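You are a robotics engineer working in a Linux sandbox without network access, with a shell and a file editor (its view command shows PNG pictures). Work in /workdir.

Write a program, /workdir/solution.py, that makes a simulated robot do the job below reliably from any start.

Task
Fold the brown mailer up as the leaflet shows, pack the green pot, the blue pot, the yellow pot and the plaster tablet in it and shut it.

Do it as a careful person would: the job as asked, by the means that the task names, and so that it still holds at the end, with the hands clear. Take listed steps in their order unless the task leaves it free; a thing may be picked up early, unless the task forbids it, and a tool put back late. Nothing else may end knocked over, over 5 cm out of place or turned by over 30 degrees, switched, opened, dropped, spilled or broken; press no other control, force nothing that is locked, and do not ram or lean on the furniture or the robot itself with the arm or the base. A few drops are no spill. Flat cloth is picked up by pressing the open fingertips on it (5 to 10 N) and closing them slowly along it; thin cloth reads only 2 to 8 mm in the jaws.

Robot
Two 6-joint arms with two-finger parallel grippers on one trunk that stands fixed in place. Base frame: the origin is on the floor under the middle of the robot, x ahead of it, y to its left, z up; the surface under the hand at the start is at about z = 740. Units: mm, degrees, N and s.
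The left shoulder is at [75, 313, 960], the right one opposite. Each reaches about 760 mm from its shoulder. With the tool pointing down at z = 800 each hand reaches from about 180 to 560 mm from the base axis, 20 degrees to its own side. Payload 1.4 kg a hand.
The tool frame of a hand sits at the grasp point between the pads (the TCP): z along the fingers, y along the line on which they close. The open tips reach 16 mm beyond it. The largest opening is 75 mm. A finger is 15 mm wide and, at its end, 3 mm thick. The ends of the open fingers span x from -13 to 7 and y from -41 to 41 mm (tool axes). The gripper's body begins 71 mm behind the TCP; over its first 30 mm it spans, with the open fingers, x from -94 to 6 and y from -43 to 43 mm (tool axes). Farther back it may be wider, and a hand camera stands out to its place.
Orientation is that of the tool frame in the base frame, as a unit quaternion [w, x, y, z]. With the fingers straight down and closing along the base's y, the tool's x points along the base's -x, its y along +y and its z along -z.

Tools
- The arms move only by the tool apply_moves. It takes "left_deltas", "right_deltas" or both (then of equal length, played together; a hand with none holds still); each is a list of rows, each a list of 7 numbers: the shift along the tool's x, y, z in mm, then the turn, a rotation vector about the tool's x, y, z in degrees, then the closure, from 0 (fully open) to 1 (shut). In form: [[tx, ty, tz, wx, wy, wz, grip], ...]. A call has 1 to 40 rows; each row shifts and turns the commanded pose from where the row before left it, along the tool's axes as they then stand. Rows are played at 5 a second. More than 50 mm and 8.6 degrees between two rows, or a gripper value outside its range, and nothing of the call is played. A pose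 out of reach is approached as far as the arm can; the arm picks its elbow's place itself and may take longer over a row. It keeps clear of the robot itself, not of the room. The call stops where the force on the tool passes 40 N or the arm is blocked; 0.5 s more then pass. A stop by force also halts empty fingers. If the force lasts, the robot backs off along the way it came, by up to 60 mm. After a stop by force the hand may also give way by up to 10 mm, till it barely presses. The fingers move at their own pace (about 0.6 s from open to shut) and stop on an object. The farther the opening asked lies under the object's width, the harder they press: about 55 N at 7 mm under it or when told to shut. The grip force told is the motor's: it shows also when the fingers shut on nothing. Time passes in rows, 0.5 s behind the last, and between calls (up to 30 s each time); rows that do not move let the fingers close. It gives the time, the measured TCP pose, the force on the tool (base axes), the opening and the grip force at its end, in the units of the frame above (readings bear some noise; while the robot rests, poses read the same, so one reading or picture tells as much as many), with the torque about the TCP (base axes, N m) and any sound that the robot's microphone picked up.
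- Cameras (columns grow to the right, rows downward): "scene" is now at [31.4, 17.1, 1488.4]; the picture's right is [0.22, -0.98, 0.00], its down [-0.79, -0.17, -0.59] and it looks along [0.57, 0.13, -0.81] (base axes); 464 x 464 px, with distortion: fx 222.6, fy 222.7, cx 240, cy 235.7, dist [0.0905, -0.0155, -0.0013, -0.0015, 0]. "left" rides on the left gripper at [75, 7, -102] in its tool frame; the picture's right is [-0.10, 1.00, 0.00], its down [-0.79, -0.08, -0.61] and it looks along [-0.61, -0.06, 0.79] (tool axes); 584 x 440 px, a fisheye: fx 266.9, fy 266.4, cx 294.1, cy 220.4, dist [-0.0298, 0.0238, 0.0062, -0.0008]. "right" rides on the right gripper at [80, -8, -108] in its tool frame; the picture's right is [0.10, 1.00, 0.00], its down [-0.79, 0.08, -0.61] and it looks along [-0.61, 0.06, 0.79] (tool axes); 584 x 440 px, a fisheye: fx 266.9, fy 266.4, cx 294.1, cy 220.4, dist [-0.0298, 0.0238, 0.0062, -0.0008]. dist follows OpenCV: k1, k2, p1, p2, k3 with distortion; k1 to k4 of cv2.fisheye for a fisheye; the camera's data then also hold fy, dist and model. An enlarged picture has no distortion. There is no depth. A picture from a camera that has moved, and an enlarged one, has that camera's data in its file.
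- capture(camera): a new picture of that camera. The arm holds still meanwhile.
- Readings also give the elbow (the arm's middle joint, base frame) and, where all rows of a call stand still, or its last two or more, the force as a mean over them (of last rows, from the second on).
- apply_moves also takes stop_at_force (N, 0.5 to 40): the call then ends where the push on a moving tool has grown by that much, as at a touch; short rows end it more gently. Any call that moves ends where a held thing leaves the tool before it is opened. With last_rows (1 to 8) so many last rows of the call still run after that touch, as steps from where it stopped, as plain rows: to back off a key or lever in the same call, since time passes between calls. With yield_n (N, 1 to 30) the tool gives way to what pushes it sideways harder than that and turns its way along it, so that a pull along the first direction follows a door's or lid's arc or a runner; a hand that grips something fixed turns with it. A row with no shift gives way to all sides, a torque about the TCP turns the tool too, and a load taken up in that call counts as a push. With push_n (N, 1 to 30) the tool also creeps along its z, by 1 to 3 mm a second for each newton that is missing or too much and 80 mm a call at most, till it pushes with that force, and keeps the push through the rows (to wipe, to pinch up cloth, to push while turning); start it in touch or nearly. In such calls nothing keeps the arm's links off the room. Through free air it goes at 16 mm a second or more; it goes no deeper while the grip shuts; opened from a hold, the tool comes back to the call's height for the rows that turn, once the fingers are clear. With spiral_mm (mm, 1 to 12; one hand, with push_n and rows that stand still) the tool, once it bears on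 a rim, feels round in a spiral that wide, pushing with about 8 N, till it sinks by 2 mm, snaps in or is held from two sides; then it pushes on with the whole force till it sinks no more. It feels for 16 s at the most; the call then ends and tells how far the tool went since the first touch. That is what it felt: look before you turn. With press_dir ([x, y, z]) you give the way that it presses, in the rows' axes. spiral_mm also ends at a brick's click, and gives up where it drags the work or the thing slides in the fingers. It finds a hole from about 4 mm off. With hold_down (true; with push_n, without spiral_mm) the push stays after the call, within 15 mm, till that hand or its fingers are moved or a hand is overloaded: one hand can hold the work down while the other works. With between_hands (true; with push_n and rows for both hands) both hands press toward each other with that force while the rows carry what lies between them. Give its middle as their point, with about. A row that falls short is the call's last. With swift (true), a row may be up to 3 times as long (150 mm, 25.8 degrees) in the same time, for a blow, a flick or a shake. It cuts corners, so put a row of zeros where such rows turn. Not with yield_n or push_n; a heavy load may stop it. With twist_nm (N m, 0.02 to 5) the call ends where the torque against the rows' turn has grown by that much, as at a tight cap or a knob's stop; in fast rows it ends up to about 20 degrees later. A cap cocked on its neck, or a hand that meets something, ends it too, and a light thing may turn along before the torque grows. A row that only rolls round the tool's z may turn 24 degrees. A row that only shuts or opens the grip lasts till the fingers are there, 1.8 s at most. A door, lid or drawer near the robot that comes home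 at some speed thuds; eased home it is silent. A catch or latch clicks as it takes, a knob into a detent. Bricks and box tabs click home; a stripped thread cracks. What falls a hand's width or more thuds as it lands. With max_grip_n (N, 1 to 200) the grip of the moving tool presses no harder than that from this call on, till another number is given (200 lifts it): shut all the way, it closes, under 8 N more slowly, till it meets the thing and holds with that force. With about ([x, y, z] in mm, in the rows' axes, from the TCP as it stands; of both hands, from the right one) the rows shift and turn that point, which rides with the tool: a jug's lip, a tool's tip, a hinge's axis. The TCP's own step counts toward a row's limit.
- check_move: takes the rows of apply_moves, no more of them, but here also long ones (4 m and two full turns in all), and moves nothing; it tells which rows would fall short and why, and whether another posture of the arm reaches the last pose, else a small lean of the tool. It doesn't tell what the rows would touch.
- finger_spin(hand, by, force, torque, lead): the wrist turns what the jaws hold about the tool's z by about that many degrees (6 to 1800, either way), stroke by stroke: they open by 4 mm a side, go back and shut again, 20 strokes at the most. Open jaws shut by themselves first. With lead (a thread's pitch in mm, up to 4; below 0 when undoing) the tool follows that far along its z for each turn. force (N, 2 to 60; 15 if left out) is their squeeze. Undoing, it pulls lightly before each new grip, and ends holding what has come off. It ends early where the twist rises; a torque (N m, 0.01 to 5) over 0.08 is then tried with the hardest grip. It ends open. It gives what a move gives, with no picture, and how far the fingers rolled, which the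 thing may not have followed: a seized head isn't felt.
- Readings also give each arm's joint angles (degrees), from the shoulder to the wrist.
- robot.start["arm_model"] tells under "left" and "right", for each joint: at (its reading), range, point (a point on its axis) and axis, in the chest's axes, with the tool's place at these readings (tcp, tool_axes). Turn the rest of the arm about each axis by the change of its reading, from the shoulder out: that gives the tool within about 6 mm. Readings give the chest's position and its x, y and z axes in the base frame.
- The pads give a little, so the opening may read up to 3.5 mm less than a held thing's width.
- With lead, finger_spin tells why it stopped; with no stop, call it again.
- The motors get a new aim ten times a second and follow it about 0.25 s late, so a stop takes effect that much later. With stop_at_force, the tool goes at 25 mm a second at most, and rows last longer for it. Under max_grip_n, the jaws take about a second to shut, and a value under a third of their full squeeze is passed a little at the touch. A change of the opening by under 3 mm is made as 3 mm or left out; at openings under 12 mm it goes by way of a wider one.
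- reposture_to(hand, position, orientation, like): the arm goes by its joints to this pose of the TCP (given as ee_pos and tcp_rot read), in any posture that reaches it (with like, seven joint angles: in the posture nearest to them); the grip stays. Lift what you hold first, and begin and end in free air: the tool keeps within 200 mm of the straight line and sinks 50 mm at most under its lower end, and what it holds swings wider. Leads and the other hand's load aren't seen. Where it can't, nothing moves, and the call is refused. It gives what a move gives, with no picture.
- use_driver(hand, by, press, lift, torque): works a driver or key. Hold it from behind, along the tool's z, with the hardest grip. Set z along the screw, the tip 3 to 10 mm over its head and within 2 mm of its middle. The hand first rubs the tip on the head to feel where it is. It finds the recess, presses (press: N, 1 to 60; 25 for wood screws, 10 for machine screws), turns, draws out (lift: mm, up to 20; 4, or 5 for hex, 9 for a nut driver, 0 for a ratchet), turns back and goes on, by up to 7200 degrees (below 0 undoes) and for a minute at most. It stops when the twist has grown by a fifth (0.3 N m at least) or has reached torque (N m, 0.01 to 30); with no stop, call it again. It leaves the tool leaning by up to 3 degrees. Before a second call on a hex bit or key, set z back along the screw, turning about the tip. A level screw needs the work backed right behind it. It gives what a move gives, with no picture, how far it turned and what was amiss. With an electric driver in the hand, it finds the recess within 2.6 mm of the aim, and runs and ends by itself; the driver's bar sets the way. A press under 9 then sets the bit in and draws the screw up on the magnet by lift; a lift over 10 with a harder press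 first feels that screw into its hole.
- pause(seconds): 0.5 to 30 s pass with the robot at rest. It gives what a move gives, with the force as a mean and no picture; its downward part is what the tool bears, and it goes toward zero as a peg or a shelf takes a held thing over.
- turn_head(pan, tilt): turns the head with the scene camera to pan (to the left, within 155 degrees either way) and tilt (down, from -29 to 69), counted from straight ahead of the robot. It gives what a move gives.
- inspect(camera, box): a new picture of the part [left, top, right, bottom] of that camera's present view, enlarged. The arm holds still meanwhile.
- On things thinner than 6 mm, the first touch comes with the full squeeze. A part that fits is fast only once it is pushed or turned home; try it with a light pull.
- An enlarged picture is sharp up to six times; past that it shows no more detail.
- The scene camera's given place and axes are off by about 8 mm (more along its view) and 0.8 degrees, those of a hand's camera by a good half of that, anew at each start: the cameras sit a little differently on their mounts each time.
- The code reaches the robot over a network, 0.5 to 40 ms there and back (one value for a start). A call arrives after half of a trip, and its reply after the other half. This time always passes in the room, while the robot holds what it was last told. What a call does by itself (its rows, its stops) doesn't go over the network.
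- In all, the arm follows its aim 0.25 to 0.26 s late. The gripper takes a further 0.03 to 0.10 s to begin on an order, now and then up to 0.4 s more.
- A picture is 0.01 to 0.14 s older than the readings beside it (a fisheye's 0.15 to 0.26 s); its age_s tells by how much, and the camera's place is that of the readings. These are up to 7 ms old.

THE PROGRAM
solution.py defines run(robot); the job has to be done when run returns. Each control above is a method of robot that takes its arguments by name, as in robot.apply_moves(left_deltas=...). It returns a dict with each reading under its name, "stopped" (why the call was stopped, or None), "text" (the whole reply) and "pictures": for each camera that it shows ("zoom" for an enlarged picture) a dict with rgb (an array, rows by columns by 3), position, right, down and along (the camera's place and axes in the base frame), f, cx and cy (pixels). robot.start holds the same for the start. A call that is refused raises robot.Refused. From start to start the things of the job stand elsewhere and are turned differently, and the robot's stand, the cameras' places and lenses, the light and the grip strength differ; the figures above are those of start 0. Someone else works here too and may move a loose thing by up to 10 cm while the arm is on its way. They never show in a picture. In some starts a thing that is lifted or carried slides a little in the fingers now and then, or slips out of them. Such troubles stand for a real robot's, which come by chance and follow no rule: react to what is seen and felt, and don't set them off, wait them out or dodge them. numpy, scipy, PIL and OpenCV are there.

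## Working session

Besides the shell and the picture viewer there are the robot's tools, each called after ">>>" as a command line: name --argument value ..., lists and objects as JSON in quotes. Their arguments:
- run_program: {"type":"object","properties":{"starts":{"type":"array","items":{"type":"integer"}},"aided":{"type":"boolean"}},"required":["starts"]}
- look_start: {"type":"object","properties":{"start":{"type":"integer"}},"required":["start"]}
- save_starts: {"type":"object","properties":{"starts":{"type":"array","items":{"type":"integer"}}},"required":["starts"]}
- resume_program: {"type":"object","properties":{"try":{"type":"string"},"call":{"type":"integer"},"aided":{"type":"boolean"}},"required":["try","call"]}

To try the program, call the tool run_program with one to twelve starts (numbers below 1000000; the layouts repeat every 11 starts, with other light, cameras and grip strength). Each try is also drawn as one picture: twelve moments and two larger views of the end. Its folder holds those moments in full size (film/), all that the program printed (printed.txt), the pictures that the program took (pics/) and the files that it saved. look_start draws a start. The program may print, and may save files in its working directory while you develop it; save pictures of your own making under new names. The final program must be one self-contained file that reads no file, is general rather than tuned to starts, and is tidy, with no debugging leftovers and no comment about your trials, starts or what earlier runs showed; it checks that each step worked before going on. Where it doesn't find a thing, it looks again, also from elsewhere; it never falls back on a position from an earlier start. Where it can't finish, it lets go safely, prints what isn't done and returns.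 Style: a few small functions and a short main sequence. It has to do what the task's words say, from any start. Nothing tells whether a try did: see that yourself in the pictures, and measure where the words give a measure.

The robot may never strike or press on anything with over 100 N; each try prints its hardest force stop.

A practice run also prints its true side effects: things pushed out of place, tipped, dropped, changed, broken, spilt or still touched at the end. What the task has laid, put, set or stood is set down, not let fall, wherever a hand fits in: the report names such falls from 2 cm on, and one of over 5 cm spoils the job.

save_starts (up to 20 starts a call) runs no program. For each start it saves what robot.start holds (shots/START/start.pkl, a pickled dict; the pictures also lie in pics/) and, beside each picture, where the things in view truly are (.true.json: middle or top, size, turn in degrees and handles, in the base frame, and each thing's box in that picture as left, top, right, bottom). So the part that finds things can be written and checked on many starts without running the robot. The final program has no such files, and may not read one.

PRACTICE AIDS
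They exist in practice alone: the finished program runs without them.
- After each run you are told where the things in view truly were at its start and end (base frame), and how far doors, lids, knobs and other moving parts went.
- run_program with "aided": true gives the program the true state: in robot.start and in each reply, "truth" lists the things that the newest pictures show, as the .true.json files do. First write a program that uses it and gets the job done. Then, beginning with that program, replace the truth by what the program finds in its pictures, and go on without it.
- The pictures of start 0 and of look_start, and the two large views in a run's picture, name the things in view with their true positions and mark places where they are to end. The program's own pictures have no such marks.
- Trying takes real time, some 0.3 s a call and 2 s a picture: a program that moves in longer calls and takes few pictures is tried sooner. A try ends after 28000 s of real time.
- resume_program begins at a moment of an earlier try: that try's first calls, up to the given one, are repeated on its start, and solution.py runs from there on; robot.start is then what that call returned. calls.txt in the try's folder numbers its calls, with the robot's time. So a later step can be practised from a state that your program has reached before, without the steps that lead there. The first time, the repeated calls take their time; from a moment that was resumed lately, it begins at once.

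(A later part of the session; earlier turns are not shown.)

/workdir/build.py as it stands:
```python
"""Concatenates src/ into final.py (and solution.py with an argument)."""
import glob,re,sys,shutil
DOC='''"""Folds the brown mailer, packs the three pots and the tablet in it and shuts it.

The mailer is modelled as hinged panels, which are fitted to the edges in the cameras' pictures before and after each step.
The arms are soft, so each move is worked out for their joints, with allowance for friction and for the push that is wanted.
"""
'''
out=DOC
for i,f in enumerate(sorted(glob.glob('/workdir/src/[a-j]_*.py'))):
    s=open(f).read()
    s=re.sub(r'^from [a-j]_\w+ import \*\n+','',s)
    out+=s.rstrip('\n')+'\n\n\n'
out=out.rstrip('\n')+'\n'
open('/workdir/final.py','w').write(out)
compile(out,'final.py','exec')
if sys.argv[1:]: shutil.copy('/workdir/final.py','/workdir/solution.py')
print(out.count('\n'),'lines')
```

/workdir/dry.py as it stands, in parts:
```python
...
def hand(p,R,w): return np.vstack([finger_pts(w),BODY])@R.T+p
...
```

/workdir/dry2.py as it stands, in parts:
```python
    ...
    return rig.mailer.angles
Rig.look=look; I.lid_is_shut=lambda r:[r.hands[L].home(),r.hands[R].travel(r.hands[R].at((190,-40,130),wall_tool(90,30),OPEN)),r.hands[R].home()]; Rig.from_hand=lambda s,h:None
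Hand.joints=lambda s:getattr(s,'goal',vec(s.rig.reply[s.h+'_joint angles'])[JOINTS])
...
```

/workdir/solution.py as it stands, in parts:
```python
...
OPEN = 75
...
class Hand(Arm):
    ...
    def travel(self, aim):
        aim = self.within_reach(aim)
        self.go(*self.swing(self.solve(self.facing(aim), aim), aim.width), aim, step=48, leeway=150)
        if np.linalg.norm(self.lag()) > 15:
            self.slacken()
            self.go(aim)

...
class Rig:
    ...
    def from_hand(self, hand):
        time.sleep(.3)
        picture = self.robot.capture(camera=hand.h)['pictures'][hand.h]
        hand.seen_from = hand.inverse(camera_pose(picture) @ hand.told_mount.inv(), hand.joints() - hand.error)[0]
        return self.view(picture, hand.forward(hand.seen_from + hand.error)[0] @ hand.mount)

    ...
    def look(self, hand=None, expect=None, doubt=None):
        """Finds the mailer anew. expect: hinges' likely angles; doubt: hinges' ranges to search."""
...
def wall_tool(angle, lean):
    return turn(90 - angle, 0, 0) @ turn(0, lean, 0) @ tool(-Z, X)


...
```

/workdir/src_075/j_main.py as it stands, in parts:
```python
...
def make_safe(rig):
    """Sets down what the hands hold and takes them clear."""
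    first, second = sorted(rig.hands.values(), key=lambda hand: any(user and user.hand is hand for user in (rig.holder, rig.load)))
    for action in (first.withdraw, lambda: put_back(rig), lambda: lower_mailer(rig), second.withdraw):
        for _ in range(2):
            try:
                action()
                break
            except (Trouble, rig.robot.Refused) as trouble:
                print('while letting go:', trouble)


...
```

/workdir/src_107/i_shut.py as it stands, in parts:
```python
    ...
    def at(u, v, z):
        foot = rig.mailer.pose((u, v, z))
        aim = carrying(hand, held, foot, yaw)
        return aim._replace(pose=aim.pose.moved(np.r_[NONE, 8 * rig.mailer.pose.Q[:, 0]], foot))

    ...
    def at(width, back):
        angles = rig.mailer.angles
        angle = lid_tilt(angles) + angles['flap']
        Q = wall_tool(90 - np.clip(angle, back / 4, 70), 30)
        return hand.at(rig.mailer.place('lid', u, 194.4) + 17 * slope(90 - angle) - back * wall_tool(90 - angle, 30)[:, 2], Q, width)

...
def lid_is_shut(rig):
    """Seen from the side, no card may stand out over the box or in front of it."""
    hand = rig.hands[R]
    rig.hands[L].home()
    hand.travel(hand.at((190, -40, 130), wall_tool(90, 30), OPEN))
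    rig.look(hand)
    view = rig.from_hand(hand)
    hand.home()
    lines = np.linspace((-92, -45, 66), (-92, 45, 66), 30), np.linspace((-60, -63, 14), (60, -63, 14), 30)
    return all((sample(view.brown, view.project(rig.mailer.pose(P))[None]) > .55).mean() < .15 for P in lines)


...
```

View /workdir/m.png

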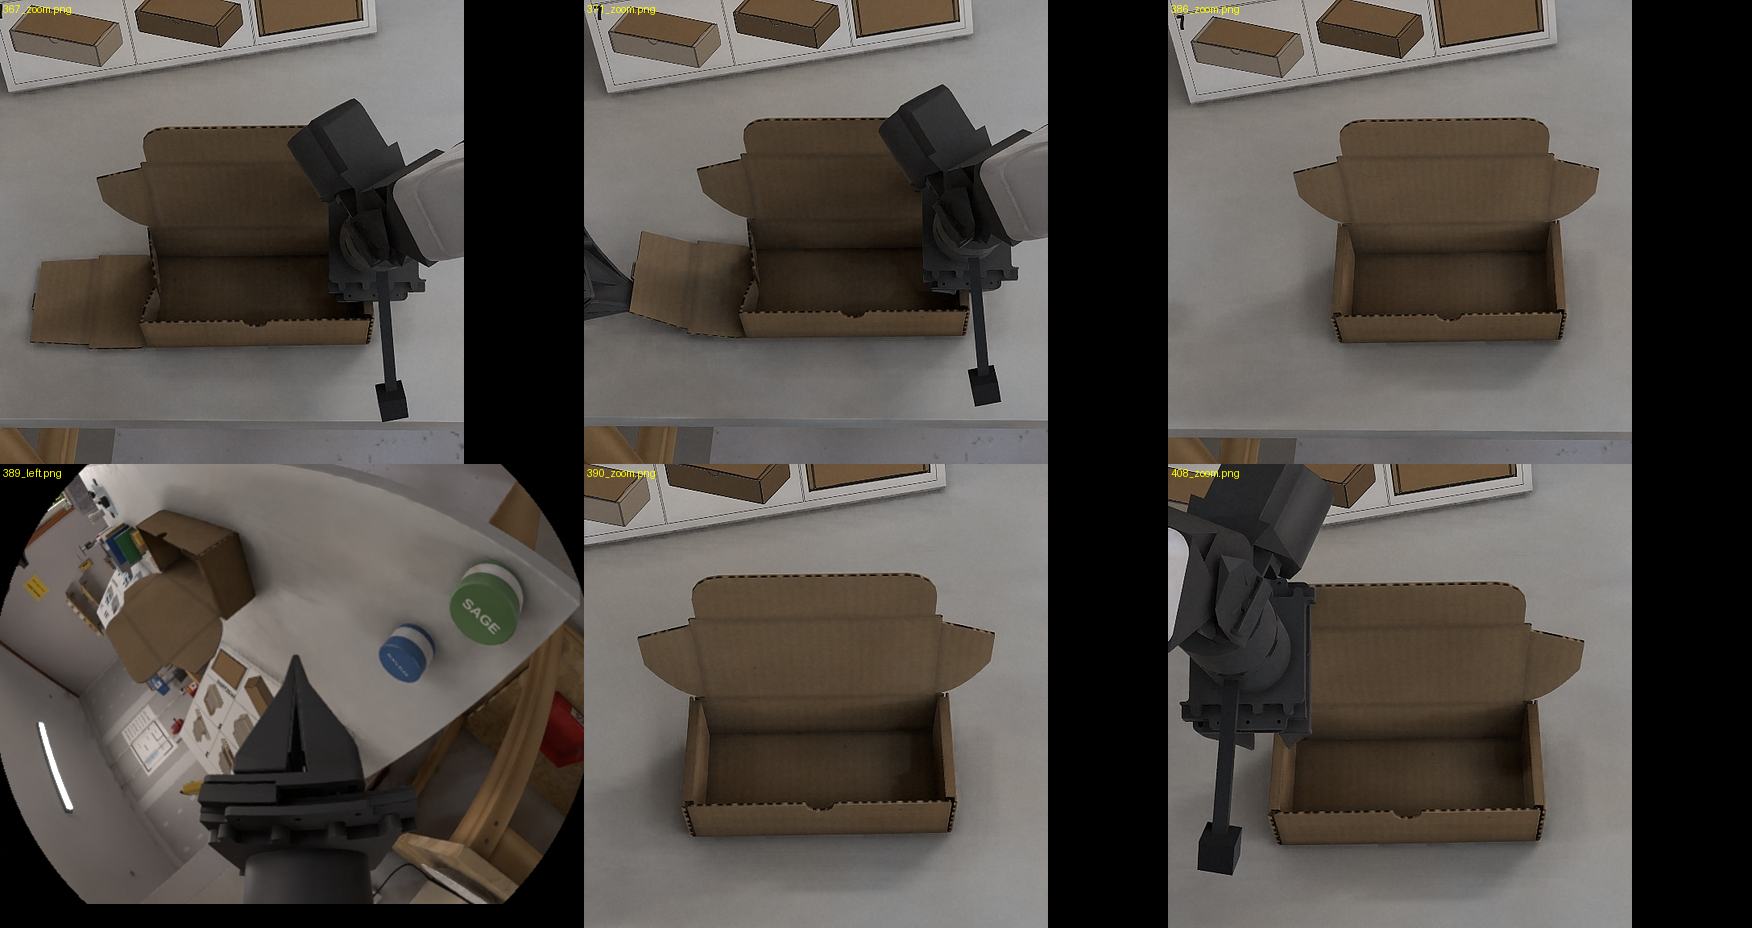

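```bash
cd /workdir; python3 - <<'E'
p='src/i_shut.py'; s=open(p).read()
old="""    hand.travel(hand.at((190, -40, 130), wall_tool(90, 30), OPEN))
    rig.look(hand)
    view = rig.from_hand(hand)
"""
new="""    for _ in range(2):
        hand.travel(hand.at((190, -48, 130), wall_tool(90, 30), OPEN))
        rig.look(hand)
    view = rig.from_hand(hand)
"""
assert old in s
s=s.replace(old,new).replace('"""Seen from the side, no card may stand out over the box or in front of it."""','"""Seen from the side, in line with the front wall, no card may stand out over the box or in front of it."""')
open(p,'w').write(s)
E
wc -l src/*.py; cat src/a_geom.py src/b_card.py src/d_arm.py; head -22 solution.py
```

```text
   85 src/a_geom.py
  162 src/b_card.py
  159 src/c_see.py
   99 src/d_arm.py
   99 src/e_find.py
  260 src/f_move.py
  291 src/g_lay.py
  322 src/h_fold.py
  278 src/i_shut.py
   88 src/j_main.py
 1843 total
import re
import time
from collections import namedtuple
from contextlib import suppress
from functools import partial
from itertools import accumulate, product

import cv2
import numpy as np
from scipy.optimize import least_squares
from scipy.spatial.distance import cdist
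from scipy.spatial.transform import Rotation

L, R = 'left', 'right'
SIGN = {L: -1, R: 1}
OTHER = {L: R, R: L}
X, Y, Z = np.eye(3)
TABLE = 740


# ---------------------------------------------------------------- geometry

def vec(*a):
    return np.array(a, float).ravel()


def unit(v):
    return v / np.linalg.norm(v, axis=-1, keepdims=True)


def turn(*rotvec):
    """The rotation matrix of a rotation vector in degrees."""
    return cv2.Rodrigues(np.radians(vec(*rotvec)))[0]


def rotvec(Q):
    return np.degrees(Rotation.from_matrix(Q).as_rotvec())


def heading(deg):
    return vec(np.cos(np.radians(deg)), np.sin(np.radians(deg)), 0)


def bearing(v):
    return np.degrees(np.arctan2(v[1], v[0]))


def wrap(deg, period=360):
    return (deg + period / 2) % period - period / 2


class Pose:
    """A rigid motion; calling it maps points."""

    def __init__(self, p=(0, 0, 0), Q=np.eye(3)):
        self.p, self.Q = vec(*p), Q

    def __call__(self, P):
        return np.asarray(P, float) @ self.Q.T + self.p

    def __matmul__(self, other):
        return Pose(self(other.p), self.Q @ other.Q)

    def inv(self):
        return Pose(-self.Q.T @ self.p, self.Q.T)

    def moved(self, d, about):
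        """Shifted by d[:3] and turned by d[3:] about a point."""
        Q = turn(d[3:])
        return Pose(about + Q @ (self.p - about) + d[:3], Q @ self.Q)

    def minus(self, other):
        return np.r_[self.p - other.p, rotvec(self.Q @ other.Q.T)]


def nudge(d):
    return Pose(d[:3], turn(d[3:]))


def on_table(x, y, yaw):
    return Pose((x, y, TABLE), turn(0, 0, yaw))


def yaw_of(pose):
    return bearing(pose.Q[:, 0])
from a_geom import *

# ---------------------------------------------------------------- the mailer
# Its frame: origin on the table under the middle of the base, u to the right, v towards the lid, z up.

def both_sides(points):
    return points + [(-u, v) for u, v in points[::-1]]


def make_panels():
    """name: (parent, a point of the hinge, the way out from the hinge, outline in the flat blank)"""
    panels = {
        'base': (None, (0, 0), (0, 0), both_sides([(103.3, -49.2), (103.3, 49)])),
        'front': ('base', (0, -49.2), (0, -1), both_sides([(2, -89), (8, -92), (11, -100), (99.7, -100), (99.7, -49.2)])),
        'back': ('base', (0, 49), (0, 1), both_sides([(99.7, 49), (99.7, 100.3)])),
        'lid': ('back', (0, 100.3), (0, 1), both_sides([(91.7, 100.3), (91.7, 194.4)])),
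        'flap': ('lid', (0, 194.4), (0, 1), both_sides([(87, 194.4), (87, 219), (84, 230), (77, 237), (67, 240)]))}
    ear = [(99.7, 51), (140, 51), (144.5, 55), (144.5, 82), (120, 97), (99.7, 98)]
    for h, s in SIGN.items():
        for name, parent, u, outline in (
                ('front ear', 'front', 99.7, [(u, -v) for u, v in ear]),
                ('back ear', 'back', 99.7, ear),
                ('outer', 'base', 103.3, [(103.3, -50), (154.5, -50), (154.5, 50), (103.3, 50)]),
                ('top', h + ' outer', 154.5, [(154.5, -46), (161.2, -46), (161.2, 46), (154.5, 46)]),
                ('inner', h + ' top', 161.2, [(161.2, -46), (210, -43.5), (210, -10), (212.5, -10),
                                              (212.5, 10), (210, 10), (210, 43.5), (161.2, 46)]),
                ('wing', 'lid', 91.7, [(91.7, 103), (107, 109), (119, 119), (128, 132), (133, 146), (133, 174), (91.7, 189)])):
            panels[f'{h} {name}'] = (parent, (s * u, 0), (s, 0), [(s * a, b) for a, b in outline])
    return panels


PANELS = make_panels()
NAMES = list(PANELS)
HINGES = NAMES[1:]
MIDDLE = vec(0, 45, 0)            # of the flat blank
HINGE_POINT = np.array([(*PANELS[n][1], 0) for n in HINGES])
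HINGE_AXIS = np.cross([(*PANELS[n][2], 0) for n in HINGES], Z)
RIM, FOLD, DARK = range(3)        # kinds of edge: card against the room, card against card, a finger's
OUTLINES = [np.c_[p[3], np.zeros(len(p[3]))] for p in PANELS.values()]


def make_tables():
    """Which hinges move each panel, a map of the flat blank, and samples of the panels' edges."""
    chain, chart, edges = np.eye(len(NAMES)), np.full((400, 480), 255, np.uint8), []
    for k, (parent, _, _, _) in enumerate(PANELS.values()):
        if parent:
            chain[k] += chain[NAMES.index(parent)]
        P = OUTLINES[k]
        cv2.fillPoly(chart, [np.int32((P[:, :2] + (240, 130)) * 8)], k, shift=3)
        sense = np.sign(np.cross(P, np.roll(P, -1, 0))[:, 2].sum())
        for a, b in zip(P, np.roll(P, -1, 0)):
            n = round(np.linalg.norm(b - a) / 5)
            edges += [(k, *(a + (b - a) * (i + .5) / n), *(sense * unit(b - a))) for i in range(n)]
    edges = np.array(edges)
    return chain, chart, edges[:, 0].astype(int), edges[:, 1:4], edges[:, 4:]


CHAIN, CHART, EDGE_PANEL, EDGE_POINT, EDGE_WAY = make_tables()


def panel_at(flat):
    """The index of the panel at points of the flat blank, 255 for none."""
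    i = np.clip(np.rint(flat[..., :2] + (240, 130)), 0, (479, 399)).astype(int)
    return CHART[i[..., 1], i[..., 0]]


EDGE_NEXT = panel_at(EDGE_POINT + 1.6 * np.cross(EDGE_WAY, Z))


def cast(poses, eye, P):
    """For rays from eye through P: the distance at which each meets each panel, inf where it misses."""
    rays, reach = unit(P - eye), np.full((len(poses), len(P)), np.inf)
    for k, pose in enumerate(poses):
        e, d = pose.inv()(eye), rays @ pose.Q
        t = -e[2] / np.where(np.abs(d[:, 2]) < 1e-6, 1e-6, d[:, 2])
        hit = (t > 0) & (panel_at(e + d * t[:, None]) == k)
        reach[k, hit] = t[hit]
    return reach


def rigid_motion(P, about):
    """How points move per mm of shift and per degree of turn about a point."""
    arms = np.radians(np.cross(np.eye(3), (P - about)[:, None]))
    return np.concatenate([np.broadcast_to(np.eye(3), arms.shape), arms], 1)


class Mailer:
    """Where the mailer lies and how far each hinge is folded."""

    def __init__(self, pose, angles=None):
        self.pose, self.angles = pose, {**dict.fromkeys(HINGES, 0.), **(angles or {})}

    def folded(self, angles):
        return Mailer(self.pose, {**self.angles, **angles})

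    def moved(self, d):
        return Mailer(self.pose.moved(d[:6], self.pose.p), {n: self.angles[n] + a for n, a in zip(HINGES, d[6:])})

    def panels(self):
        """The pose of each panel: from the flat blank to the room."""
        poses = {'base': self.pose @ Pose((0, 0, 1.5))}
        for name, p, axis in zip(HINGES, HINGE_POINT, HINGE_AXIS):
            Q = turn(axis * self.angles[name])
            poses[name] = poses[PANELS[name][0]] @ Pose(p - Q @ p, Q)
        return list(poses.values())

    def place(self, name, u, v):
        """Where a point of a panel in the flat blank now is, in the mailer's frame."""
        return self.pose.inv()(self.panels()[NAMES.index(name)]((u, v, 0)))

    def points(self):
        return np.vstack([pose(EDGE_POINT[EDGE_PANEL == k][::2]) for k, pose in enumerate(self.panels())])

    def solids(self):
        return [self.pose.inv()(pose(P)) for pose, P in zip(self.panels(), OUTLINES)]

    def edges(self, eye):
        """The edges seen from eye: their places, ways out, kinds, and how they move with pose and hinges."""
        poses, k = self.panels(), EDGE_PANEL
        Q, p = np.array([t.Q for t in poses]), np.array([t.p for t in poses])
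        P, way = np.einsum('nij,nj->ni', Q[k], EDGE_POINT) + p[k], np.einsum('nij,nj->ni', Q[k], EDGE_WAY)
        normal, ray, far = Q[k, :, 2], unit(P - eye), np.linalg.norm(P - eye, axis=1)
        out = unit(np.cross(way, ray))
        out *= np.sign((out * np.cross(way, normal)).sum(1))[:, None]
        joined = EDGE_NEXT < 255
        flush = joined & (np.abs((Q[EDGE_NEXT % 255, :, 2] * normal).sum(1)) > .85)
        hits = cast(poses, eye, P)
        hits[k, np.arange(len(k))] = np.inf
        shown = ~flush & (hits.min(0) > far - 4) & (np.abs((way * ray).sum(1)) < .93)
        k, P, out, normal, joined, far = (a[shown] for a in (k, P, out, normal, joined, far))
        P = P + out * np.where(joined, 1.5, 1.5 * np.abs((out * normal).sum(1)))[:, None]
        behind = np.minimum(cast(poses, eye, P + out * 1.5), cast(poses, eye, P + out * 4.5))
        beside = np.abs(normal @ Q[:, :, 2].T).T > .97
        plain = (beside & (np.abs(behind - far) < 9)).any(0)
        axes, points = np.einsum('nij,nj->ni', Q[1:], HINGE_AXIS), np.einsum('nij,nj->ni', Q[1:], HINGE_POINT) + p[1:]
        swing = np.radians(np.cross(axes, P[:, None] - points)) * CHAIN[k, 1:, None]
        motion = np.concatenate([rigid_motion(P, self.pose.p), swing], 1)
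        return tuple(a[~plain] for a in (P, out, np.where(np.isinf(behind.min(0)), RIM, FOLD), motion))


FINGER_OUTLINE = np.array([(6, 14.7, -30), (6, 10.2, -20), (6, 6.7, -10), (6, 5.1, 0), (6, 3.6, 8), (6, 2.4, 13.5), (6, .2, 14.3),
                           (-4.6, 0, 15.5), (-11.5, 0, 8), (-18.4, 0, 0), (-24.8, 0, -10), (-31, 0, -20)])


class Fingers:
    """The outline of a hand's fingers as its own camera sees it."""

    def __init__(self, pose, width):
        self.pose, self.width = pose, width

    def moved(self, d):
        return Fingers(self.pose.moved(d, self.pose.p), self.width)

    def edges(self, eye):
        P, out = [], []
        for s in (-1, 1):
            line = self.pose((FINGER_OUTLINE + (0, self.width / 2, 0)) * (1, s, 1))
            for a, b in zip(line, line[1:]):
                for t in (.17, .5, .83):
                    P.append(a + (b - a) * t)
                    out.append(s * unit(np.cross(P[-1] - eye, b - a)))
        return np.array(P), np.array(out), np.full(len(P), DARK), rigid_motion(np.array(P), self.pose.p)
from c_see import *

# ---------------------------------------------------------------- the arms

JOINTS = [0, 1, 3, 4, 5, 6]
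SPRING = vec(80, 80, 80, 10, 10, 10)          # N m / rad
FRICTION = vec(.2, .7, .55, .48, .42, .3)     # degrees of lag


def reading_pose(reply, h):
    w, x, y, z = reply[h + '_tcp_rot']
    return Pose(reply[h + '_ee_pos'], Rotation.from_quat([x, y, z, w]).as_matrix())


def hand_spheres(pose, width):
    fingers = [(x, s * (width + t) / 2, z, t / 2 + 4) for s in (-1, 1)
               for z, back, t in ((13, -4, 3), (5, -11, 5), (-4, -18, 7), (-14, -28, 11), (-26, -45, 17), (-42, -80, 26), (-60, -94, 26))
               for x in np.arange(6 - t / 2, back, -max(t, 6))]
    body = [(x, y, -80, 26) for x in (-12, -45, -78) for y in (-38, 0, 38)] + [(-44, 0, -120, 44), (25, 0, -130, 18), (80, 0, -115, 32)]
    spheres = np.array(fingers + body)
    return np.c_[pose(spheres[:, :3]), spheres[:, 3]]


class Arm:
    """An arm's kinematics, and what the pictures tell of the errors of its joints and of its camera's mount."""

    def __init__(self, start, h):
        model, chest = start['arm_model'][h], vec(start['chest position'])
        self.zero, self.limits, self.points, self.axes = (np.array(model[k], float)[JOINTS] for k in ('at', 'range', 'point', 'axis'))
        self.points, self.axes = self.points + chest, unit(self.axes)
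        self.tool = Pose(model['tcp'] + chest, Rotation.from_matrix(np.transpose(model['tool_axes'])).as_matrix())
        self.told_mount = self.mount = reading_pose(start, h).inv() @ camera_pose(start['pictures'][h])
        self.error = np.zeros(6)

    def forward(self, q):
        """The tool's pose, and a point and the axis of each joint."""
        pose, points, axes = Pose(), [], []
        for p, axis, angle in zip(self.points, self.axes, q - self.zero):
            points.append(pose(p))
            axes.append(pose.Q @ axis)
            Q = turn(axis * angle)
            pose = pose @ Pose(p - Q @ p, Q)
        return pose @ self.tool, np.array(points), np.array(axes)

    def inverse(self, goal, q):
        """The joint angles near q that come closest to a pose, and by how many mm they miss it."""
        for _ in range(60):
            pose, points, axes = self.forward(q)
            miss = np.r_[goal.p - pose.p, 200 * cv2.Rodrigues(goal.Q @ pose.Q.T)[0].ravel()]
            if np.linalg.norm(miss) < .05:
                break
            J = np.c_[np.cross(axes, pose.p - points), 200 * axes].T
            step = np.degrees(np.linalg.solve(J.T @ J + 25 * np.eye(6), J.T @ miss))
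            q = np.clip(q + step * min(1, 20 / np.abs(step).max()), *(self.limits + (1, -1)).T)
        return q, np.linalg.norm(miss)

    def spheres(self, q, width):
        """Spheres that cover the hand, the links and the wrist's motor."""
        pose, points, axes = self.forward(q)
        links = [np.c_[np.linspace(points[i], points[i + 1], n), np.full(n, r)] for i, n, r in ((1, 7, 58), (2, 8, 52), (3, 3, 48), (4, 2, 44))]
        motor = points[4] + 25 * axes[4] * np.sign(axes[4] @ (points[4] - points[5]))
        return np.vstack([hand_spheres(pose, width), *links, (*motor, 38)])


def calibrate(arms, blank, sightings):
    """The errors of joints and camera mounts that best explain where the cameras saw the flat blank and the fingers.

    A sighting is (camera, joint angles, pose of the blank or fingers in that camera's frame, its covariance there, is it the fingers)."""
    camera_slack = vec(4, 4, 10, .6, .6, .6)
    slack = np.r_[30, 30, 5, 2 * camera_slack, np.tile(np.r_[1, 1, 1, 2, 2, 3, camera_slack], 2)]
    weights = [np.linalg.cholesky(np.linalg.inv(s[3] + np.diag(vec(1, 1, 1, .2, .2, .2) ** 2))).T for s in sightings]

    def unpack(x):
        x = x * slack
        own = {h: (d[:6], arms[h].told_mount @ nudge(d[6:])) for h, d in zip((L, R), x[9:].reshape(2, 12))}
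        return blank.moved(vec(x[0], x[1], 0, 0, 0, x[2]), blank.p), nudge(x[3:9]), own

    def misfit(x):
        place, head, own = unpack(x)
        parts = [x]
        for (camera, at, seen, _, fingers), weight in zip(sightings, weights):
            if camera == 'scene':
                due = (at @ head).inv() @ place
            else:
                error, mount = own[camera]
                due = mount.inv() if fingers else (arms[camera].forward(at + error)[0] @ mount).inv() @ place
            parts.append(weight @ due.minus(seen))
        return np.concatenate(parts)

    result = least_squares(misfit, np.zeros(len(slack)), loss='soft_l1', f_scale=3, max_nfev=12)
    place, head, own = unpack(result.x)
    for h, arm in arms.items():
        arm.error, arm.mount = own[h]
    return place, head, result


def sighting(camera, at, view, model, info):
    back = np.kron(np.eye(2), view.pose.Q.T)
    return camera, at, view.pose.inv() @ model.pose, back @ np.linalg.inv(info)[:6, :6] @ back.T, isinstance(model, Fingers)
"""Folds the brown mailer, packs the three pots and the tablet in it and shuts it.

The mailer is modelled as hinged panels, which are fitted to the edges in the cameras' pictures before and after each step.
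The arms are soft, so each move is worked out for their joints, with allowance for friction and for the push that is wanted.
"""
import re
import time
from collections import namedtuple
from contextlib import suppress
from functools import partial
from itertools import accumulate, product

import cv2
import numpy as np
from scipy.optimize import least_squares
from scipy.spatial.distance import cdist
from scipy.spatial.transform import Rotation

L, R = 'left', 'right'
SIGN = {L: -1, R: 1}
OTHER = {L: R, R: L}
X, Y, Z = np.eye(3)
```

```bash
cd /workdir; sed -i 's/(190,-40,130)/(190,-48,130)/' dry2.py; for a in "345 -20 0 -25 -8" "345 105 0 -25 5" "490 85 0 15 -8"; do python3 dry2.py $a shut 2>&1 | cut -c1-150 | tail -6; done; python3 build.py x; cp -r src src_108; cp solution.py sol_108.py
```

```text
cmd 345.0 -20.0 [0.0, -25.0, -8.0] calls 224 time 489
phys 345.0 -20.0 [0.0, -25.0, -8.0] calls 224 time 458
cmd 345.0 105.0 [0.0, -25.0, 5.0] calls 222 time 480
phys 345.0 105.0 [0.0, -25.0, 5.0] calls 222 time 450
cmd 490.0 85.0 [0.0, 15.0, -8.0] calls 222 time 483
phys 490.0 85.0 [0.0, 15.0, -8.0] calls 222 time 451
1848 lines
```

>>> run_program --starts '[110,111,112,113,114,115,116,117,118,119,120]'

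```text
start 110: the program ran to its end; ended at 707 s after 416 calls; force stops 0; side effects: none; picture: runs/108_start110/film.png
truly, at the start (base frame, mm): brown mailer middle [416.0, 61.0, 741.0], turned -94.0 degrees; green pot middle [593.0, 257.0, 754.0], turned 108.0 degrees; brown mailer inside top [420.0, 60.0, 743.0], turned -94.0 degrees; blue pot middle [528.0, 335.0, 754.0], turned 101.0 degrees; yellow pot middle [586.0, -125.0, 754.0], turned 15.0 degrees; plaster tablet middle [559.0, -211.0, 750.0], turned -95.0 degrees; tall blue weir middle [500.0, -400.0, 784.0], turned -90.0 degrees; middle yellow weir middle [500.0, -440.0, 779.0], turned -90.0 degrees; trap lid middle [388.0, -595.0, 753.0], turned -90.0 degrees; low green weir middle [500.0, -360.0, 774.0], turned -90.0 degrees; trap tank middle [570.0, -609.0, 792.0], turned -90.0 degrees; brown mailer right inner wall middle [404.0, -125.0, 741.0], turned to 0.0 degrees (shut 90.0, open 0.0); brown mailer left inner wall middle [428.0, 246.0, 741.0], turned to 0.0 degrees (shut 90.0, open 0.0); brown mailer right wall top middle [406.0, -97.0, 741.0], turned to 0.0 degrees (shut 90.0, open 0.0); brown mailer left wall top middle [426.0, 218.0, 741.0], turned to 0.0 degrees (shut 90.0, open 0.0); plate middle [680.0, 690.0, 831.0], turned 90.0 degrees
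truly, at the end (base frame, mm): brown mailer middle [412.0, 33.0, 741.0], turned -93.0 degrees; green pot middle [409.0, -27.0, 757.0], turned 19.0 degrees; brown mailer inside top [416.0, 32.0, 743.0], turned -93.0 degrees; blue pot middle [415.0, 9.0, 757.0], turned 5.0 degrees; yellow pot middle [412.0, 46.0, 757.0], turned 79.0 degrees; plaster tablet middle [417.0, 81.0, 753.0], turned -5.0 degrees; tall blue weir middle [500.0, -400.0, 784.0], turned -90.0 degrees; middle yellow weir middle [500.0, -440.0, 779.0], turned -90.0 degrees; low green weir middle [500.0, -360.0, 774.0], turned -90.0 degrees; trap lid middle [388.0, -595.0, 753.0], turned -90.0 degrees; brown mailer left wall top middle [418.0, 133.0, 793.0], turned to 84.1 degrees (shut 90.0, open 0.0); brown mailer left outer wall middle [418.0, 136.0, 767.0], turned to 89.5 degrees (shut 90.0, open 0.0); brown mailer left inner wall middle [418.0, 129.0, 768.0], turned to 95.0 degrees (shut 90.0, open 0.0); brown mailer left lid wing middle [418.0, 121.0, 772.0], turned to 100.6 degrees (shut 90.0, open 0.0); trap tank middle [570.0, -609.0, 792.0], turned -90.0 degrees; brown mailer right wall top middle [407.0, -67.0, 793.0], turned to 81.6 degrees (shut 90.0, open 0.0)
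truly, parts that move: brown mailer right inner wall turns from 90 (shut) to 0 (open) degrees: 0 at the start, 0 to 109.2 on the way, 97.5 at the end; brown mailer left inner wall turns from 90 (shut) to 0 (open) degrees: 0 at the start, 0 to 102.1 on the way, 95 at the end; brown mailer right wall top turns from 90 (shut) to 0 (open) degrees: 0 at the start, 0 to 92.8 on the way, 81.6 at the end; brown mailer left wall top turns from 90 (shut) to 0 (open) degrees: 0 at the start, 0 to 98.1 on the way, 84.1 at the end; brown mailer left front ear turns from 90 (shut) to 0 (open) degrees: -0 at the start, -0 to 172 on the way, 89.4 at the end; brown mailer left outer wall turns from 90 (shut) to 0 (open) degrees: -0 at the start, -1.9 to 90.8 on the way, 89.5 at the end; brown mailer left back ear turns from 90 (shut) to 0 (open) degrees: 0 at the start, -5.6 to 170.3 on the way, 89.4 at the end; brown mailer left lid wing turns from 90 (shut) to 0 (open) degrees: 0 at the start, 0 to 169.4 on the way, 100.6 at the end
The mailer is folded, packed and shut.

start 111: the program ran to its end; ended at 707 s after 423 calls; force stops 0; side effects: none; picture: runs/108_start111/film.png
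truly, at the start (base frame, mm): brown mailer middle [437.0, 119.0, 741.0], turned -81.0 degrees; green pot middle [667.0, 391.0, 754.0], turned 88.0 degrees; brown mailer inside top [441.0, 119.0, 743.0], turned -81.0 degrees; blue pot middle [406.0, 400.0, 754.0], turned 85.0 degrees; yellow pot middle [614.0, -113.0, 754.0], turned -114.0 degrees; plaster tablet middle [485.0, -141.0, 750.0], turned -28.0 degrees; brown mailer left front ear middle [345.0, 226.0, 741.0], turned to -0.0 degrees (shut 90.0, open 0.0); brown mailer left inner wall middle [407.0, 302.0, 741.0], turned to 0.0 degrees (shut 90.0, open 0.0); brown mailer left wall top middle [411.0, 274.0, 741.0], turned to 0.0 degrees (shut 90.0, open 0.0); brown mailer left outer wall middle [416.0, 246.0, 741.0], turned to -0.0 degrees (shut 90.0, open 0.0); brown mailer left back ear middle [489.0, 250.0, 741.0], turned to 0.0 degrees (shut 90.0, open 0.0); brown mailer front wall middle [363.0, 107.0, 741.0], turned to 0.0 degrees (shut 90.0, open 0.0); trap lid middle [438.0, -545.0, 753.0], turned -90.0 degrees; middle yellow weir middle [550.0, -390.0, 779.0], turned -90.0 degrees; tall blue weir middle [550.0, -350.0, 784.0], turned -90.0 degrees; brown mailer back wall middle [510.0, 130.0, 741.0], turned to -0.0 degrees (shut 90.0, open 0.0)
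truly, at the end (base frame, mm): brown mailer middle [398.0, 42.0, 741.0], turned -96.0 degrees; green pot middle [395.0, -13.0, 757.0], turned -16.0 degrees; brown mailer inside top [402.0, 41.0, 743.0], turned -96.0 degrees; blue pot middle [399.0, 22.0, 757.0], turned -27.0 degrees; yellow pot middle [399.0, 59.0, 757.0], turned -49.0 degrees; plaster tablet middle [403.0, 93.0, 753.0], turned -7.0 degrees; trap lid middle [438.0, -545.0, 753.0], turned -90.0 degrees; middle yellow weir middle [550.0, -390.0, 779.0], turned -90.0 degrees; tall blue weir middle [550.0, -350.0, 784.0], turned -90.0 degrees; low green weir middle [550.0, -310.0, 774.0], turned -90.0 degrees; brown mailer left wall top middle [409.0, 142.0, 793.0], turned to 84.0 degrees (shut 90.0, open 0.0); brown mailer left front ear middle [380.0, 144.0, 766.0], turned to 89.4 degrees (shut 90.0, open 0.0); brown mailer left outer wall middle [409.0, 145.0, 767.0], turned to 89.5 degrees (shut 90.0, open 0.0); brown mailer left inner wall middle [408.0, 138.0, 769.0], turned to 95.2 degrees (shut 90.0, open 0.0); brown mailer left lid wing middle [408.0, 130.0, 772.0], turned to 101.7 degrees (shut 90.0, open 0.0); brown mailer right wall top middle [387.0, -58.0, 793.0], turned to 84.1 degrees (shut 90.0, open 0.0)
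truly, parts that move: brown mailer left front ear turns from 90 (shut) to 0 (open) degrees: -0 at the start, -0 to 172 on the way, 89.4 at the end; brown mailer left inner wall turns from 90 (shut) to 0 (open) degrees: 0 at the start, 0 to 106.5 on the way, 95.2 at the end; brown mailer left wall top turns from 90 (shut) to 0 (open) degrees: 0 at the start, 0 to 98.3 on the way, 84 at the end; brown mailer left outer wall turns from 90 (shut) to 0 (open) degrees: -0 at the start, -2 to 90.8 on the way, 89.5 at the end; brown mailer left back ear turns from 90 (shut) to 0 (open) degrees: 0 at the start, -6.3 to 172 on the way, 89.4 at the end; brown mailer front wall turns from 90 (shut) to 0 (open) degrees: 0 at the start, 0 to 89.8 on the way, 89 at the end; brown mailer back wall turns from 90 (shut) to 0 (open) degrees: -0 at the start, -0 to 140.6 on the way, 91.4 at the end; brown mailer left lid wing turns from 90 (shut) to 0 (open) degrees: 0 at the start, 0 to 171 on the way, 101.7 at the end
The mailer is folded, packed and shut.

start 112: the program ran to its end; ended at 694 s after 414 calls; force stops 0; side effects: none; picture: runs/108_start112/film.png
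truly, at the start (base frame, mm): brown mailer middle [436.0, 67.0, 741.0], turned -69.0 degrees; green pot middle [342.0, 322.0, 754.0], turned -88.0 degrees; brown mailer inside top [439.0, 68.0, 743.0], turned -69.0 degrees; blue pot middle [583.0, 287.0, 754.0], turned -149.0 degrees; yellow pot middle [532.0, -233.0, 754.0], turned 127.0 degrees; plaster tablet middle [340.0, -190.0, 750.0], turned 94.0 degrees; brown mailer left front ear middle [324.0, 154.0, 741.0], turned to -0.0 degrees (shut 90.0, open 0.0); brown mailer left outer wall middle [389.0, 187.0, 741.0], turned to -0.0 degrees (shut 90.0, open 0.0); brown mailer left wall top middle [379.0, 214.0, 741.0], turned to 0.0 degrees (shut 90.0, open 0.0); brown mailer left inner wall middle [369.0, 240.0, 741.0], turned to 0.0 degrees (shut 90.0, open 0.0); brown mailer left back ear middle [460.0, 206.0, 741.0], turned to 0.0 degrees (shut 90.0, open 0.0); brown mailer right front ear middle [411.0, -72.0, 741.0], turned to -0.0 degrees (shut 90.0, open 0.0); brown mailer front wall middle [366.0, 40.0, 741.0], turned to 0.0 degrees (shut 90.0, open 0.0); brown mailer back wall middle [505.0, 94.0, 741.0], turned to -0.0 degrees (shut 90.0, open 0.0); brown mailer left lid wing middle [534.0, 223.0, 741.0], turned to 0.0 degrees (shut 90.0, open 0.0); brown mailer right outer wall middle [482.0, -54.0, 741.0], turned to -0.0 degrees (shut 90.0, open 0.0)
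truly, at the end (base frame, mm): brown mailer middle [398.0, 41.0, 741.0], turned -97.0 degrees; green pot middle [396.0, -20.0, 757.0], turned 174.0 degrees; brown mailer inside top [402.0, 40.0, 743.0], turned -97.0 degrees; blue pot middle [399.0, 18.0, 757.0], turned 121.0 degrees; yellow pot middle [399.0, 55.0, 757.0], turned -168.0 degrees; plaster tablet middle [406.0, 92.0, 753.0], turned 172.0 degrees; tall blue weir middle [500.0, -400.0, 784.0], turned -90.0 degrees; middle yellow weir middle [500.0, -440.0, 779.0], turned -90.0 degrees; low green weir middle [500.0, -360.0, 774.0], turned -90.0 degrees; trap lid middle [388.0, -595.0, 753.0], turned -90.0 degrees; brown mailer left wall top middle [411.0, 140.0, 792.0], turned to 94.8 degrees (shut 90.0, open 0.0); brown mailer left outer wall middle [412.0, 144.0, 767.0], turned to 89.5 degrees (shut 90.0, open 0.0); brown mailer left inner wall middle [411.0, 137.0, 767.0], turned to 84.4 degrees (shut 90.0, open 0.0); brown mailer left lid wing middle [410.0, 129.0, 772.0], turned to 101.4 degrees (shut 90.0, open 0.0); brown mailer right wall top middle [386.0, -58.0, 793.0], turned to 85.5 degrees (shut 90.0, open 0.0); trap tank middle [570.0, -609.0, 792.0], turned -90.0 degrees
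truly, parts that move: brown mailer left front ear turns from 90 (shut) to 0 (open) degrees: -0 at the start, -0 to 172 on the way, 89.5 at the end; brown mailer left outer wall turns from 90 (shut) to 0 (open) degrees: -0 at the start, -1.9 to 90.8 on the way, 89.5 at the end; brown mailer left wall top turns from 90 (shut) to 0 (open) degrees: 0 at the start, 0 to 98.4 on the way, 94.8 at the end; brown mailer left inner wall turns from 90 (shut) to 0 (open) degrees: 0 at the start, 0 to 99.6 on the way, 84.4 at the end; brown mailer left back ear turns from 90 (shut) to 0 (open) degrees: 0 at the start, -6.1 to 172 on the way, 89.4 at the end; brown mailer right front ear turns from 90 (shut) to 0 (open) degrees: -0 at the start, -0.7 to 172 on the way, 89.4 at the end; brown mailer front wall turns from 90 (shut) to 0 (open) degrees: 0 at the start, 0 to 89.8 on the way, 89 at the end; brown mailer back wall turns from 90 (shut) to 0 (open) degrees: -0 at the start, -0 to 140.5 on the way, 91.4 at the end
The mailer is folded, packed and shut.

start 113: the program ran to its end; ended at 961 s after 652 calls; force stops 0; side effects: none; picture: runs/108_start113/film.png
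truly, at the start (base frame, mm): brown mailer middle [546.0, 142.0, 741.0], turned 94.0 degrees; green pot middle [653.0, 344.0, 754.0], turned 71.0 degrees; brown mailer inside top [542.0, 142.0, 743.0], turned 94.0 degrees; blue pot middle [538.0, 375.0, 754.0], turned 69.0 degrees; yellow pot middle [485.0, -148.0, 754.0], turned -66.0 degrees; plaster tablet middle [590.0, -258.0, 750.0], turned 106.0 degrees; brown mailer right lid wing middle [391.0, 241.0, 741.0], turned to 0.0 degrees (shut 90.0, open 0.0); brown mailer tuck flap middle [330.0, 126.0, 741.0], turned to -0.0 degrees (shut 90.0, open 0.0); brown mailer lid middle [399.0, 131.0, 741.0], turned to -0.0 degrees (shut 90.0, open 0.0); brown mailer right back ear middle [465.0, 257.0, 741.0], turned to 0.0 degrees (shut 90.0, open 0.0); brown mailer back wall middle [472.0, 136.0, 741.0], turned to -0.0 degrees (shut 90.0, open 0.0); brown mailer right outer wall middle [537.0, 270.0, 741.0], turned to -0.0 degrees (shut 90.0, open 0.0); trap lid middle [438.0, -595.0, 753.0], turned -90.0 degrees; brown mailer right wall top middle [535.0, 299.0, 741.0], turned to 0.0 degrees (shut 90.0, open 0.0); tall blue weir middle [550.0, -400.0, 784.0], turned -90.0 degrees; brown mailer left lid wing middle [406.0, 21.0, 741.0], turned to 0.0 degrees (shut 90.0, open 0.0)
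truly, at the end (base frame, mm): brown mailer middle [392.0, 37.0, 741.0], turned -96.0 degrees; green pot middle [387.0, -22.0, 757.0], turned -15.0 degrees; brown mailer inside top [396.0, 36.0, 743.0], turned -96.0 degrees; blue pot middle [391.0, 14.0, 757.0], turned -35.0 degrees; yellow pot middle [392.0, 51.0, 757.0], turned 1.0 degrees; plaster tablet middle [398.0, 86.0, 753.0], turned 173.0 degrees; tall blue weir middle [550.0, -400.0, 784.0], turned -90.0 degrees; middle yellow weir middle [550.0, -440.0, 779.0], turned -90.0 degrees; low green weir middle [550.0, -360.0, 774.0], turned -90.0 degrees; trap lid middle [438.0, -595.0, 753.0], turned -90.0 degrees; brown mailer left wall top middle [403.0, 136.0, 792.0], turned to 94.5 degrees (shut 90.0, open 0.0); brown mailer left outer wall middle [403.0, 140.0, 767.0], turned to 89.5 degrees (shut 90.0, open 0.0); brown mailer left inner wall middle [402.0, 133.0, 767.0], turned to 84.7 degrees (shut 90.0, open 0.0); brown mailer left lid wing middle [402.0, 125.0, 772.0], turned to 99.6 degrees (shut 90.0, open 0.0); brown mailer right wall top middle [382.0, -63.0, 793.0], turned to 85.1 degrees (shut 90.0, open 0.0); brown mailer right outer wall middle [382.0, -66.0, 767.0], turned to 89.5 degrees (shut 90.0, open 0.0)
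truly, parts that move: brown mailer right lid wing turns from 90 (shut) to 0 (open) degrees: 0 at the start, -0.5 to 167.9 on the way, 96.7 at the end; brown mailer tuck flap turns from 90 (shut) to 0 (open) degrees: -0 at the start, -1.3 to 128 on the way, 88.2 at the end; brown mailer lid turns from 90 (shut) to 0 (open) degrees: -0 at the start, -1.4 to 91.3 on the way, 91.3 at the end; brown mailer right back ear turns from 90 (shut) to 0 (open) degrees: 0 at the start, 0 to 172 on the way, 89.4 at the end; brown mailer back wall turns from 90 (shut) to 0 (open) degrees: -0 at the start, -0.1 to 140.4 on the way, 91.5 at the end; brown mailer right outer wall turns from 90 (shut) to 0 (open) degrees: -0 at the start, -0 to 92.4 on the way, 89.5 at the end; brown mailer right wall top turns from 90 (shut) to 0 (open) degrees: 0 at the start, 0 to 98.3 on the way, 85.1 at the end; brown mailer left lid wing turns from 90 (shut) to 0 (open) degrees: 0 at the start, -0.1 to 167.9 on the way, 99.6 at the end
The mailer is folded, packed and shut.

start 114: the program ran to its end; ended at 744 s after 437 calls; force stops 0; side effects: none; picture: runs/108_start114/film.png
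truly, at the start (base frame, mm): brown mailer middle [490.0, 81.0, 741.0], turned -116.0 degrees; green pot middle [663.0, 235.0, 754.0], turned -34.0 degrees; brown mailer inside top [494.0, 79.0, 743.0], turned -116.0 degrees; blue pot middle [499.0, 378.0, 754.0], turned 138.0 degrees; yellow pot middle [496.0, -136.0, 754.0], turned -46.0 degrees; plaster tablet middle [512.0, -251.0, 750.0], turned 88.0 degrees; trap lid middle [488.0, -545.0, 753.0], turned -90.0 degrees; brown mailer front wall middle [424.0, 114.0, 741.0], turned to 0.0 degrees (shut 90.0, open 0.0); brown mailer right front ear middle [371.0, 5.0, 741.0], turned to -0.0 degrees (shut 90.0, open 0.0); middle yellow weir middle [600.0, -390.0, 779.0], turned -90.0 degrees; tall blue weir middle [600.0, -350.0, 784.0], turned -90.0 degrees; brown mailer left front ear middle [479.0, 222.0, 741.0], turned to -0.0 degrees (shut 90.0, open 0.0); brown mailer right outer wall middle [433.0, -34.0, 741.0], turned to -0.0 degrees (shut 90.0, open 0.0); low green weir middle [600.0, -310.0, 774.0], turned -90.0 degrees; brown mailer right wall top middle [420.0, -60.0, 741.0], turned to 0.0 degrees (shut 90.0, open 0.0); brown mailer right inner wall middle [407.0, -85.0, 741.0], turned to 0.0 degrees (shut 90.0, open 0.0)
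truly, at the end (base frame, mm): brown mailer middle [410.0, 47.0, 741.0], turned -94.0 degrees; green pot middle [410.0, -10.0, 757.0], turned -108.0 degrees; brown mailer inside top [414.0, 47.0, 743.0], turned -94.0 degrees; blue pot middle [411.0, 26.0, 757.0], turned 39.0 degrees; yellow pot middle [412.0, 63.0, 757.0], turned 18.0 degrees; plaster tablet middle [416.0, 101.0, 753.0], turned 176.0 degrees; trap lid middle [488.0, -545.0, 753.0], turned -90.0 degrees; brown mailer left wall top middle [416.0, 147.0, 792.0], turned to 93.9 degrees (shut 90.0, open 0.0); brown mailer left front ear middle [388.0, 149.0, 766.0], turned to 89.4 degrees (shut 90.0, open 0.0); brown mailer left outer wall middle [416.0, 150.0, 767.0], turned to 89.5 degrees (shut 90.0, open 0.0); brown mailer left inner wall middle [416.0, 143.0, 767.0], turned to 85.3 degrees (shut 90.0, open 0.0); brown mailer left lid wing middle [416.0, 135.0, 772.0], turned to 101.1 degrees (shut 90.0, open 0.0); middle yellow weir middle [600.0, -390.0, 779.0], turned -90.0 degrees; tall blue weir middle [600.0, -350.0, 784.0], turned -90.0 degrees; low green weir middle [600.0, -310.0, 774.0], turned -90.0 degrees; brown mailer right wall top middle [403.0, -53.0, 793.0], turned to 85.0 degrees (shut 90.0, open 0.0)
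truly, parts that move: brown mailer front wall turns from 90 (shut) to 0 (open) degrees: 0 at the start, 0 to 90.6 on the way, 89 at the end; brown mailer right front ear turns from 90 (shut) to 0 (open) degrees: -0 at the start, -0.7 to 172 on the way, 89.4 at the end; brown mailer left front ear turns from 90 (shut) to 0 (open) degrees: -0 at the start, -0 to 172 on the way, 89.4 at the end; brown mailer right outer wall turns from 90 (shut) to 0 (open) degrees: -0 at the start, -0 to 91 on the way, 89.5 at the end; brown mailer right wall top turns from 90 (shut) to 0 (open) degrees: 0 at the start, 0 to 96.2 on the way, 85 at the end; brown mailer right inner wall turns from 90 (shut) to 0 (open) degrees: 0 at the start, 0 to 109.8 on the way, 94.1 at the end; brown mailer left inner wall turns from 90 (shut) to 0 (open) degrees: 0 at the start, 0 to 95.7 on the way, 85.3 at the end; brown mailer left wall top turns from 90 (shut) to 0 (open) degrees: 0 at the start, 0 to 98.1 on the way, 93.9 at the end
raising the front and back walls: stopped in row 11 (right hand): the arm was blocked (hand on something outside); the commanded pose is now the measured one
The mailer is folded, packed and shut.

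start 115: the program ran to its end; ended at 708 s after 424 calls; force stops 0; side effects: none; picture: runs/108_start115/film.png
truly, at the start (base frame, mm): brown mailer middle [441.0, -25.0, 741.0], turned -90.0 degrees; green pot middle [515.0, 218.0, 754.0], turned 84.0 degrees; brown mailer inside top [445.0, -25.0, 743.0], turned -90.0 degrees; blue pot middle [615.0, 246.0, 754.0], turned -45.0 degrees; yellow pot middle [630.0, -264.0, 754.0], turned -81.0 degrees; plaster tablet middle [435.0, -302.0, 750.0], turned -66.0 degrees; trap lid middle [438.0, -645.0, 753.0], turned -90.0 degrees; tall blue weir middle [550.0, -450.0, 784.0], turned -90.0 degrees; middle yellow weir middle [550.0, -490.0, 779.0], turned -90.0 degrees; low green weir middle [550.0, -410.0, 774.0], turned -90.0 degrees; brown mailer left inner wall middle [441.0, 161.0, 741.0], turned to 0.0 degrees (shut 90.0, open 0.0); brown mailer right inner wall middle [441.0, -211.0, 741.0], turned to 0.0 degrees (shut 90.0, open 0.0); brown mailer left wall top middle [441.0, 133.0, 741.0], turned to 0.0 degrees (shut 90.0, open 0.0); brown mailer right wall top middle [441.0, -183.0, 741.0], turned to 0.0 degrees (shut 90.0, open 0.0); brown mailer right front ear middle [368.0, -146.0, 741.0], turned to -0.0 degrees (shut 90.0, open 0.0); brown mailer left front ear middle [368.0, 96.0, 741.0], turned to -0.0 degrees (shut 90.0, open 0.0)
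truly, at the end (base frame, mm): brown mailer middle [386.0, -13.0, 741.0], turned -90.0 degrees; green pot middle [391.0, -75.0, 757.0], turned 4.0 degrees; brown mailer inside top [390.0, -13.0, 743.0], turned -90.0 degrees; blue pot middle [385.0, -39.0, 757.0], turned -127.0 degrees; yellow pot middle [386.0, -3.0, 757.0], turned 2.0 degrees; plaster tablet middle [388.0, 32.0, 753.0], turned -2.0 degrees; tall blue weir middle [550.0, -450.0, 784.0], turned -90.0 degrees; low green weir middle [550.0, -410.0, 774.0], turned -90.0 degrees; middle yellow weir middle [550.0, -490.0, 779.0], turned -90.0 degrees; brown mailer right wall top middle [385.0, -113.0, 793.0], turned to 85.1 degrees (shut 90.0, open 0.0); brown mailer right front ear middle [357.0, -113.0, 766.0], turned to 89.4 degrees (shut 90.0, open 0.0); brown mailer right outer wall middle [385.0, -116.0, 767.0], turned to 89.5 degrees (shut 90.0, open 0.0); brown mailer right inner wall middle [385.0, -109.0, 768.0], turned to 94.0 degrees (shut 90.0, open 0.0); brown mailer right lid wing middle [386.0, -103.0, 772.0], turned to 96.1 degrees (shut 90.0, open 0.0); trap lid middle [438.0, -645.0, 753.0], turned -90.0 degrees; brown mailer left wall top middle [386.0, 87.0, 792.0], turned to 94.8 degrees (shut 90.0, open 0.0)
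truly, parts that move: brown mailer left inner wall turns from 90 (shut) to 0 (open) degrees: 0 at the start, 0 to 104.9 on the way, 84.4 at the end; brown mailer right inner wall turns from 90 (shut) to 0 (open) degrees: 0 at the start, 0 to 96.9 on the way, 94 at the end; brown mailer left wall top turns from 90 (shut) to 0 (open) degrees: 0 at the start, 0 to 98.2 on the way, 94.8 at the end; brown mailer right wall top turns from 90 (shut) to 0 (open) degrees: 0 at the start, 0 to 97.6 on the way, 85.1 at the end; brown mailer right front ear turns from 90 (shut) to 0 (open) degrees: -0 at the start, -0.7 to 172 on the way, 89.4 at the end; brown mailer left front ear turns from 90 (shut) to 0 (open) degrees: -0 at the start, -0 to 172 on the way, 89.4 at the end; brown mailer left outer wall turns from 90 (shut) to 0 (open) degrees: -0 at the start, -1.8 to 90.8 on the way, 89.5 at the end; brown mailer right outer wall turns from 90 (shut) to 0 (open) degrees: -0 at the start, -0 to 90.9 on the way, 89.5 at the end
The mailer is folded, packed and shut.

start 116: the program ran to its end; ended at 917 s after 507 calls; force stops 0; side effects: none; picture: runs/108_start116/film.png
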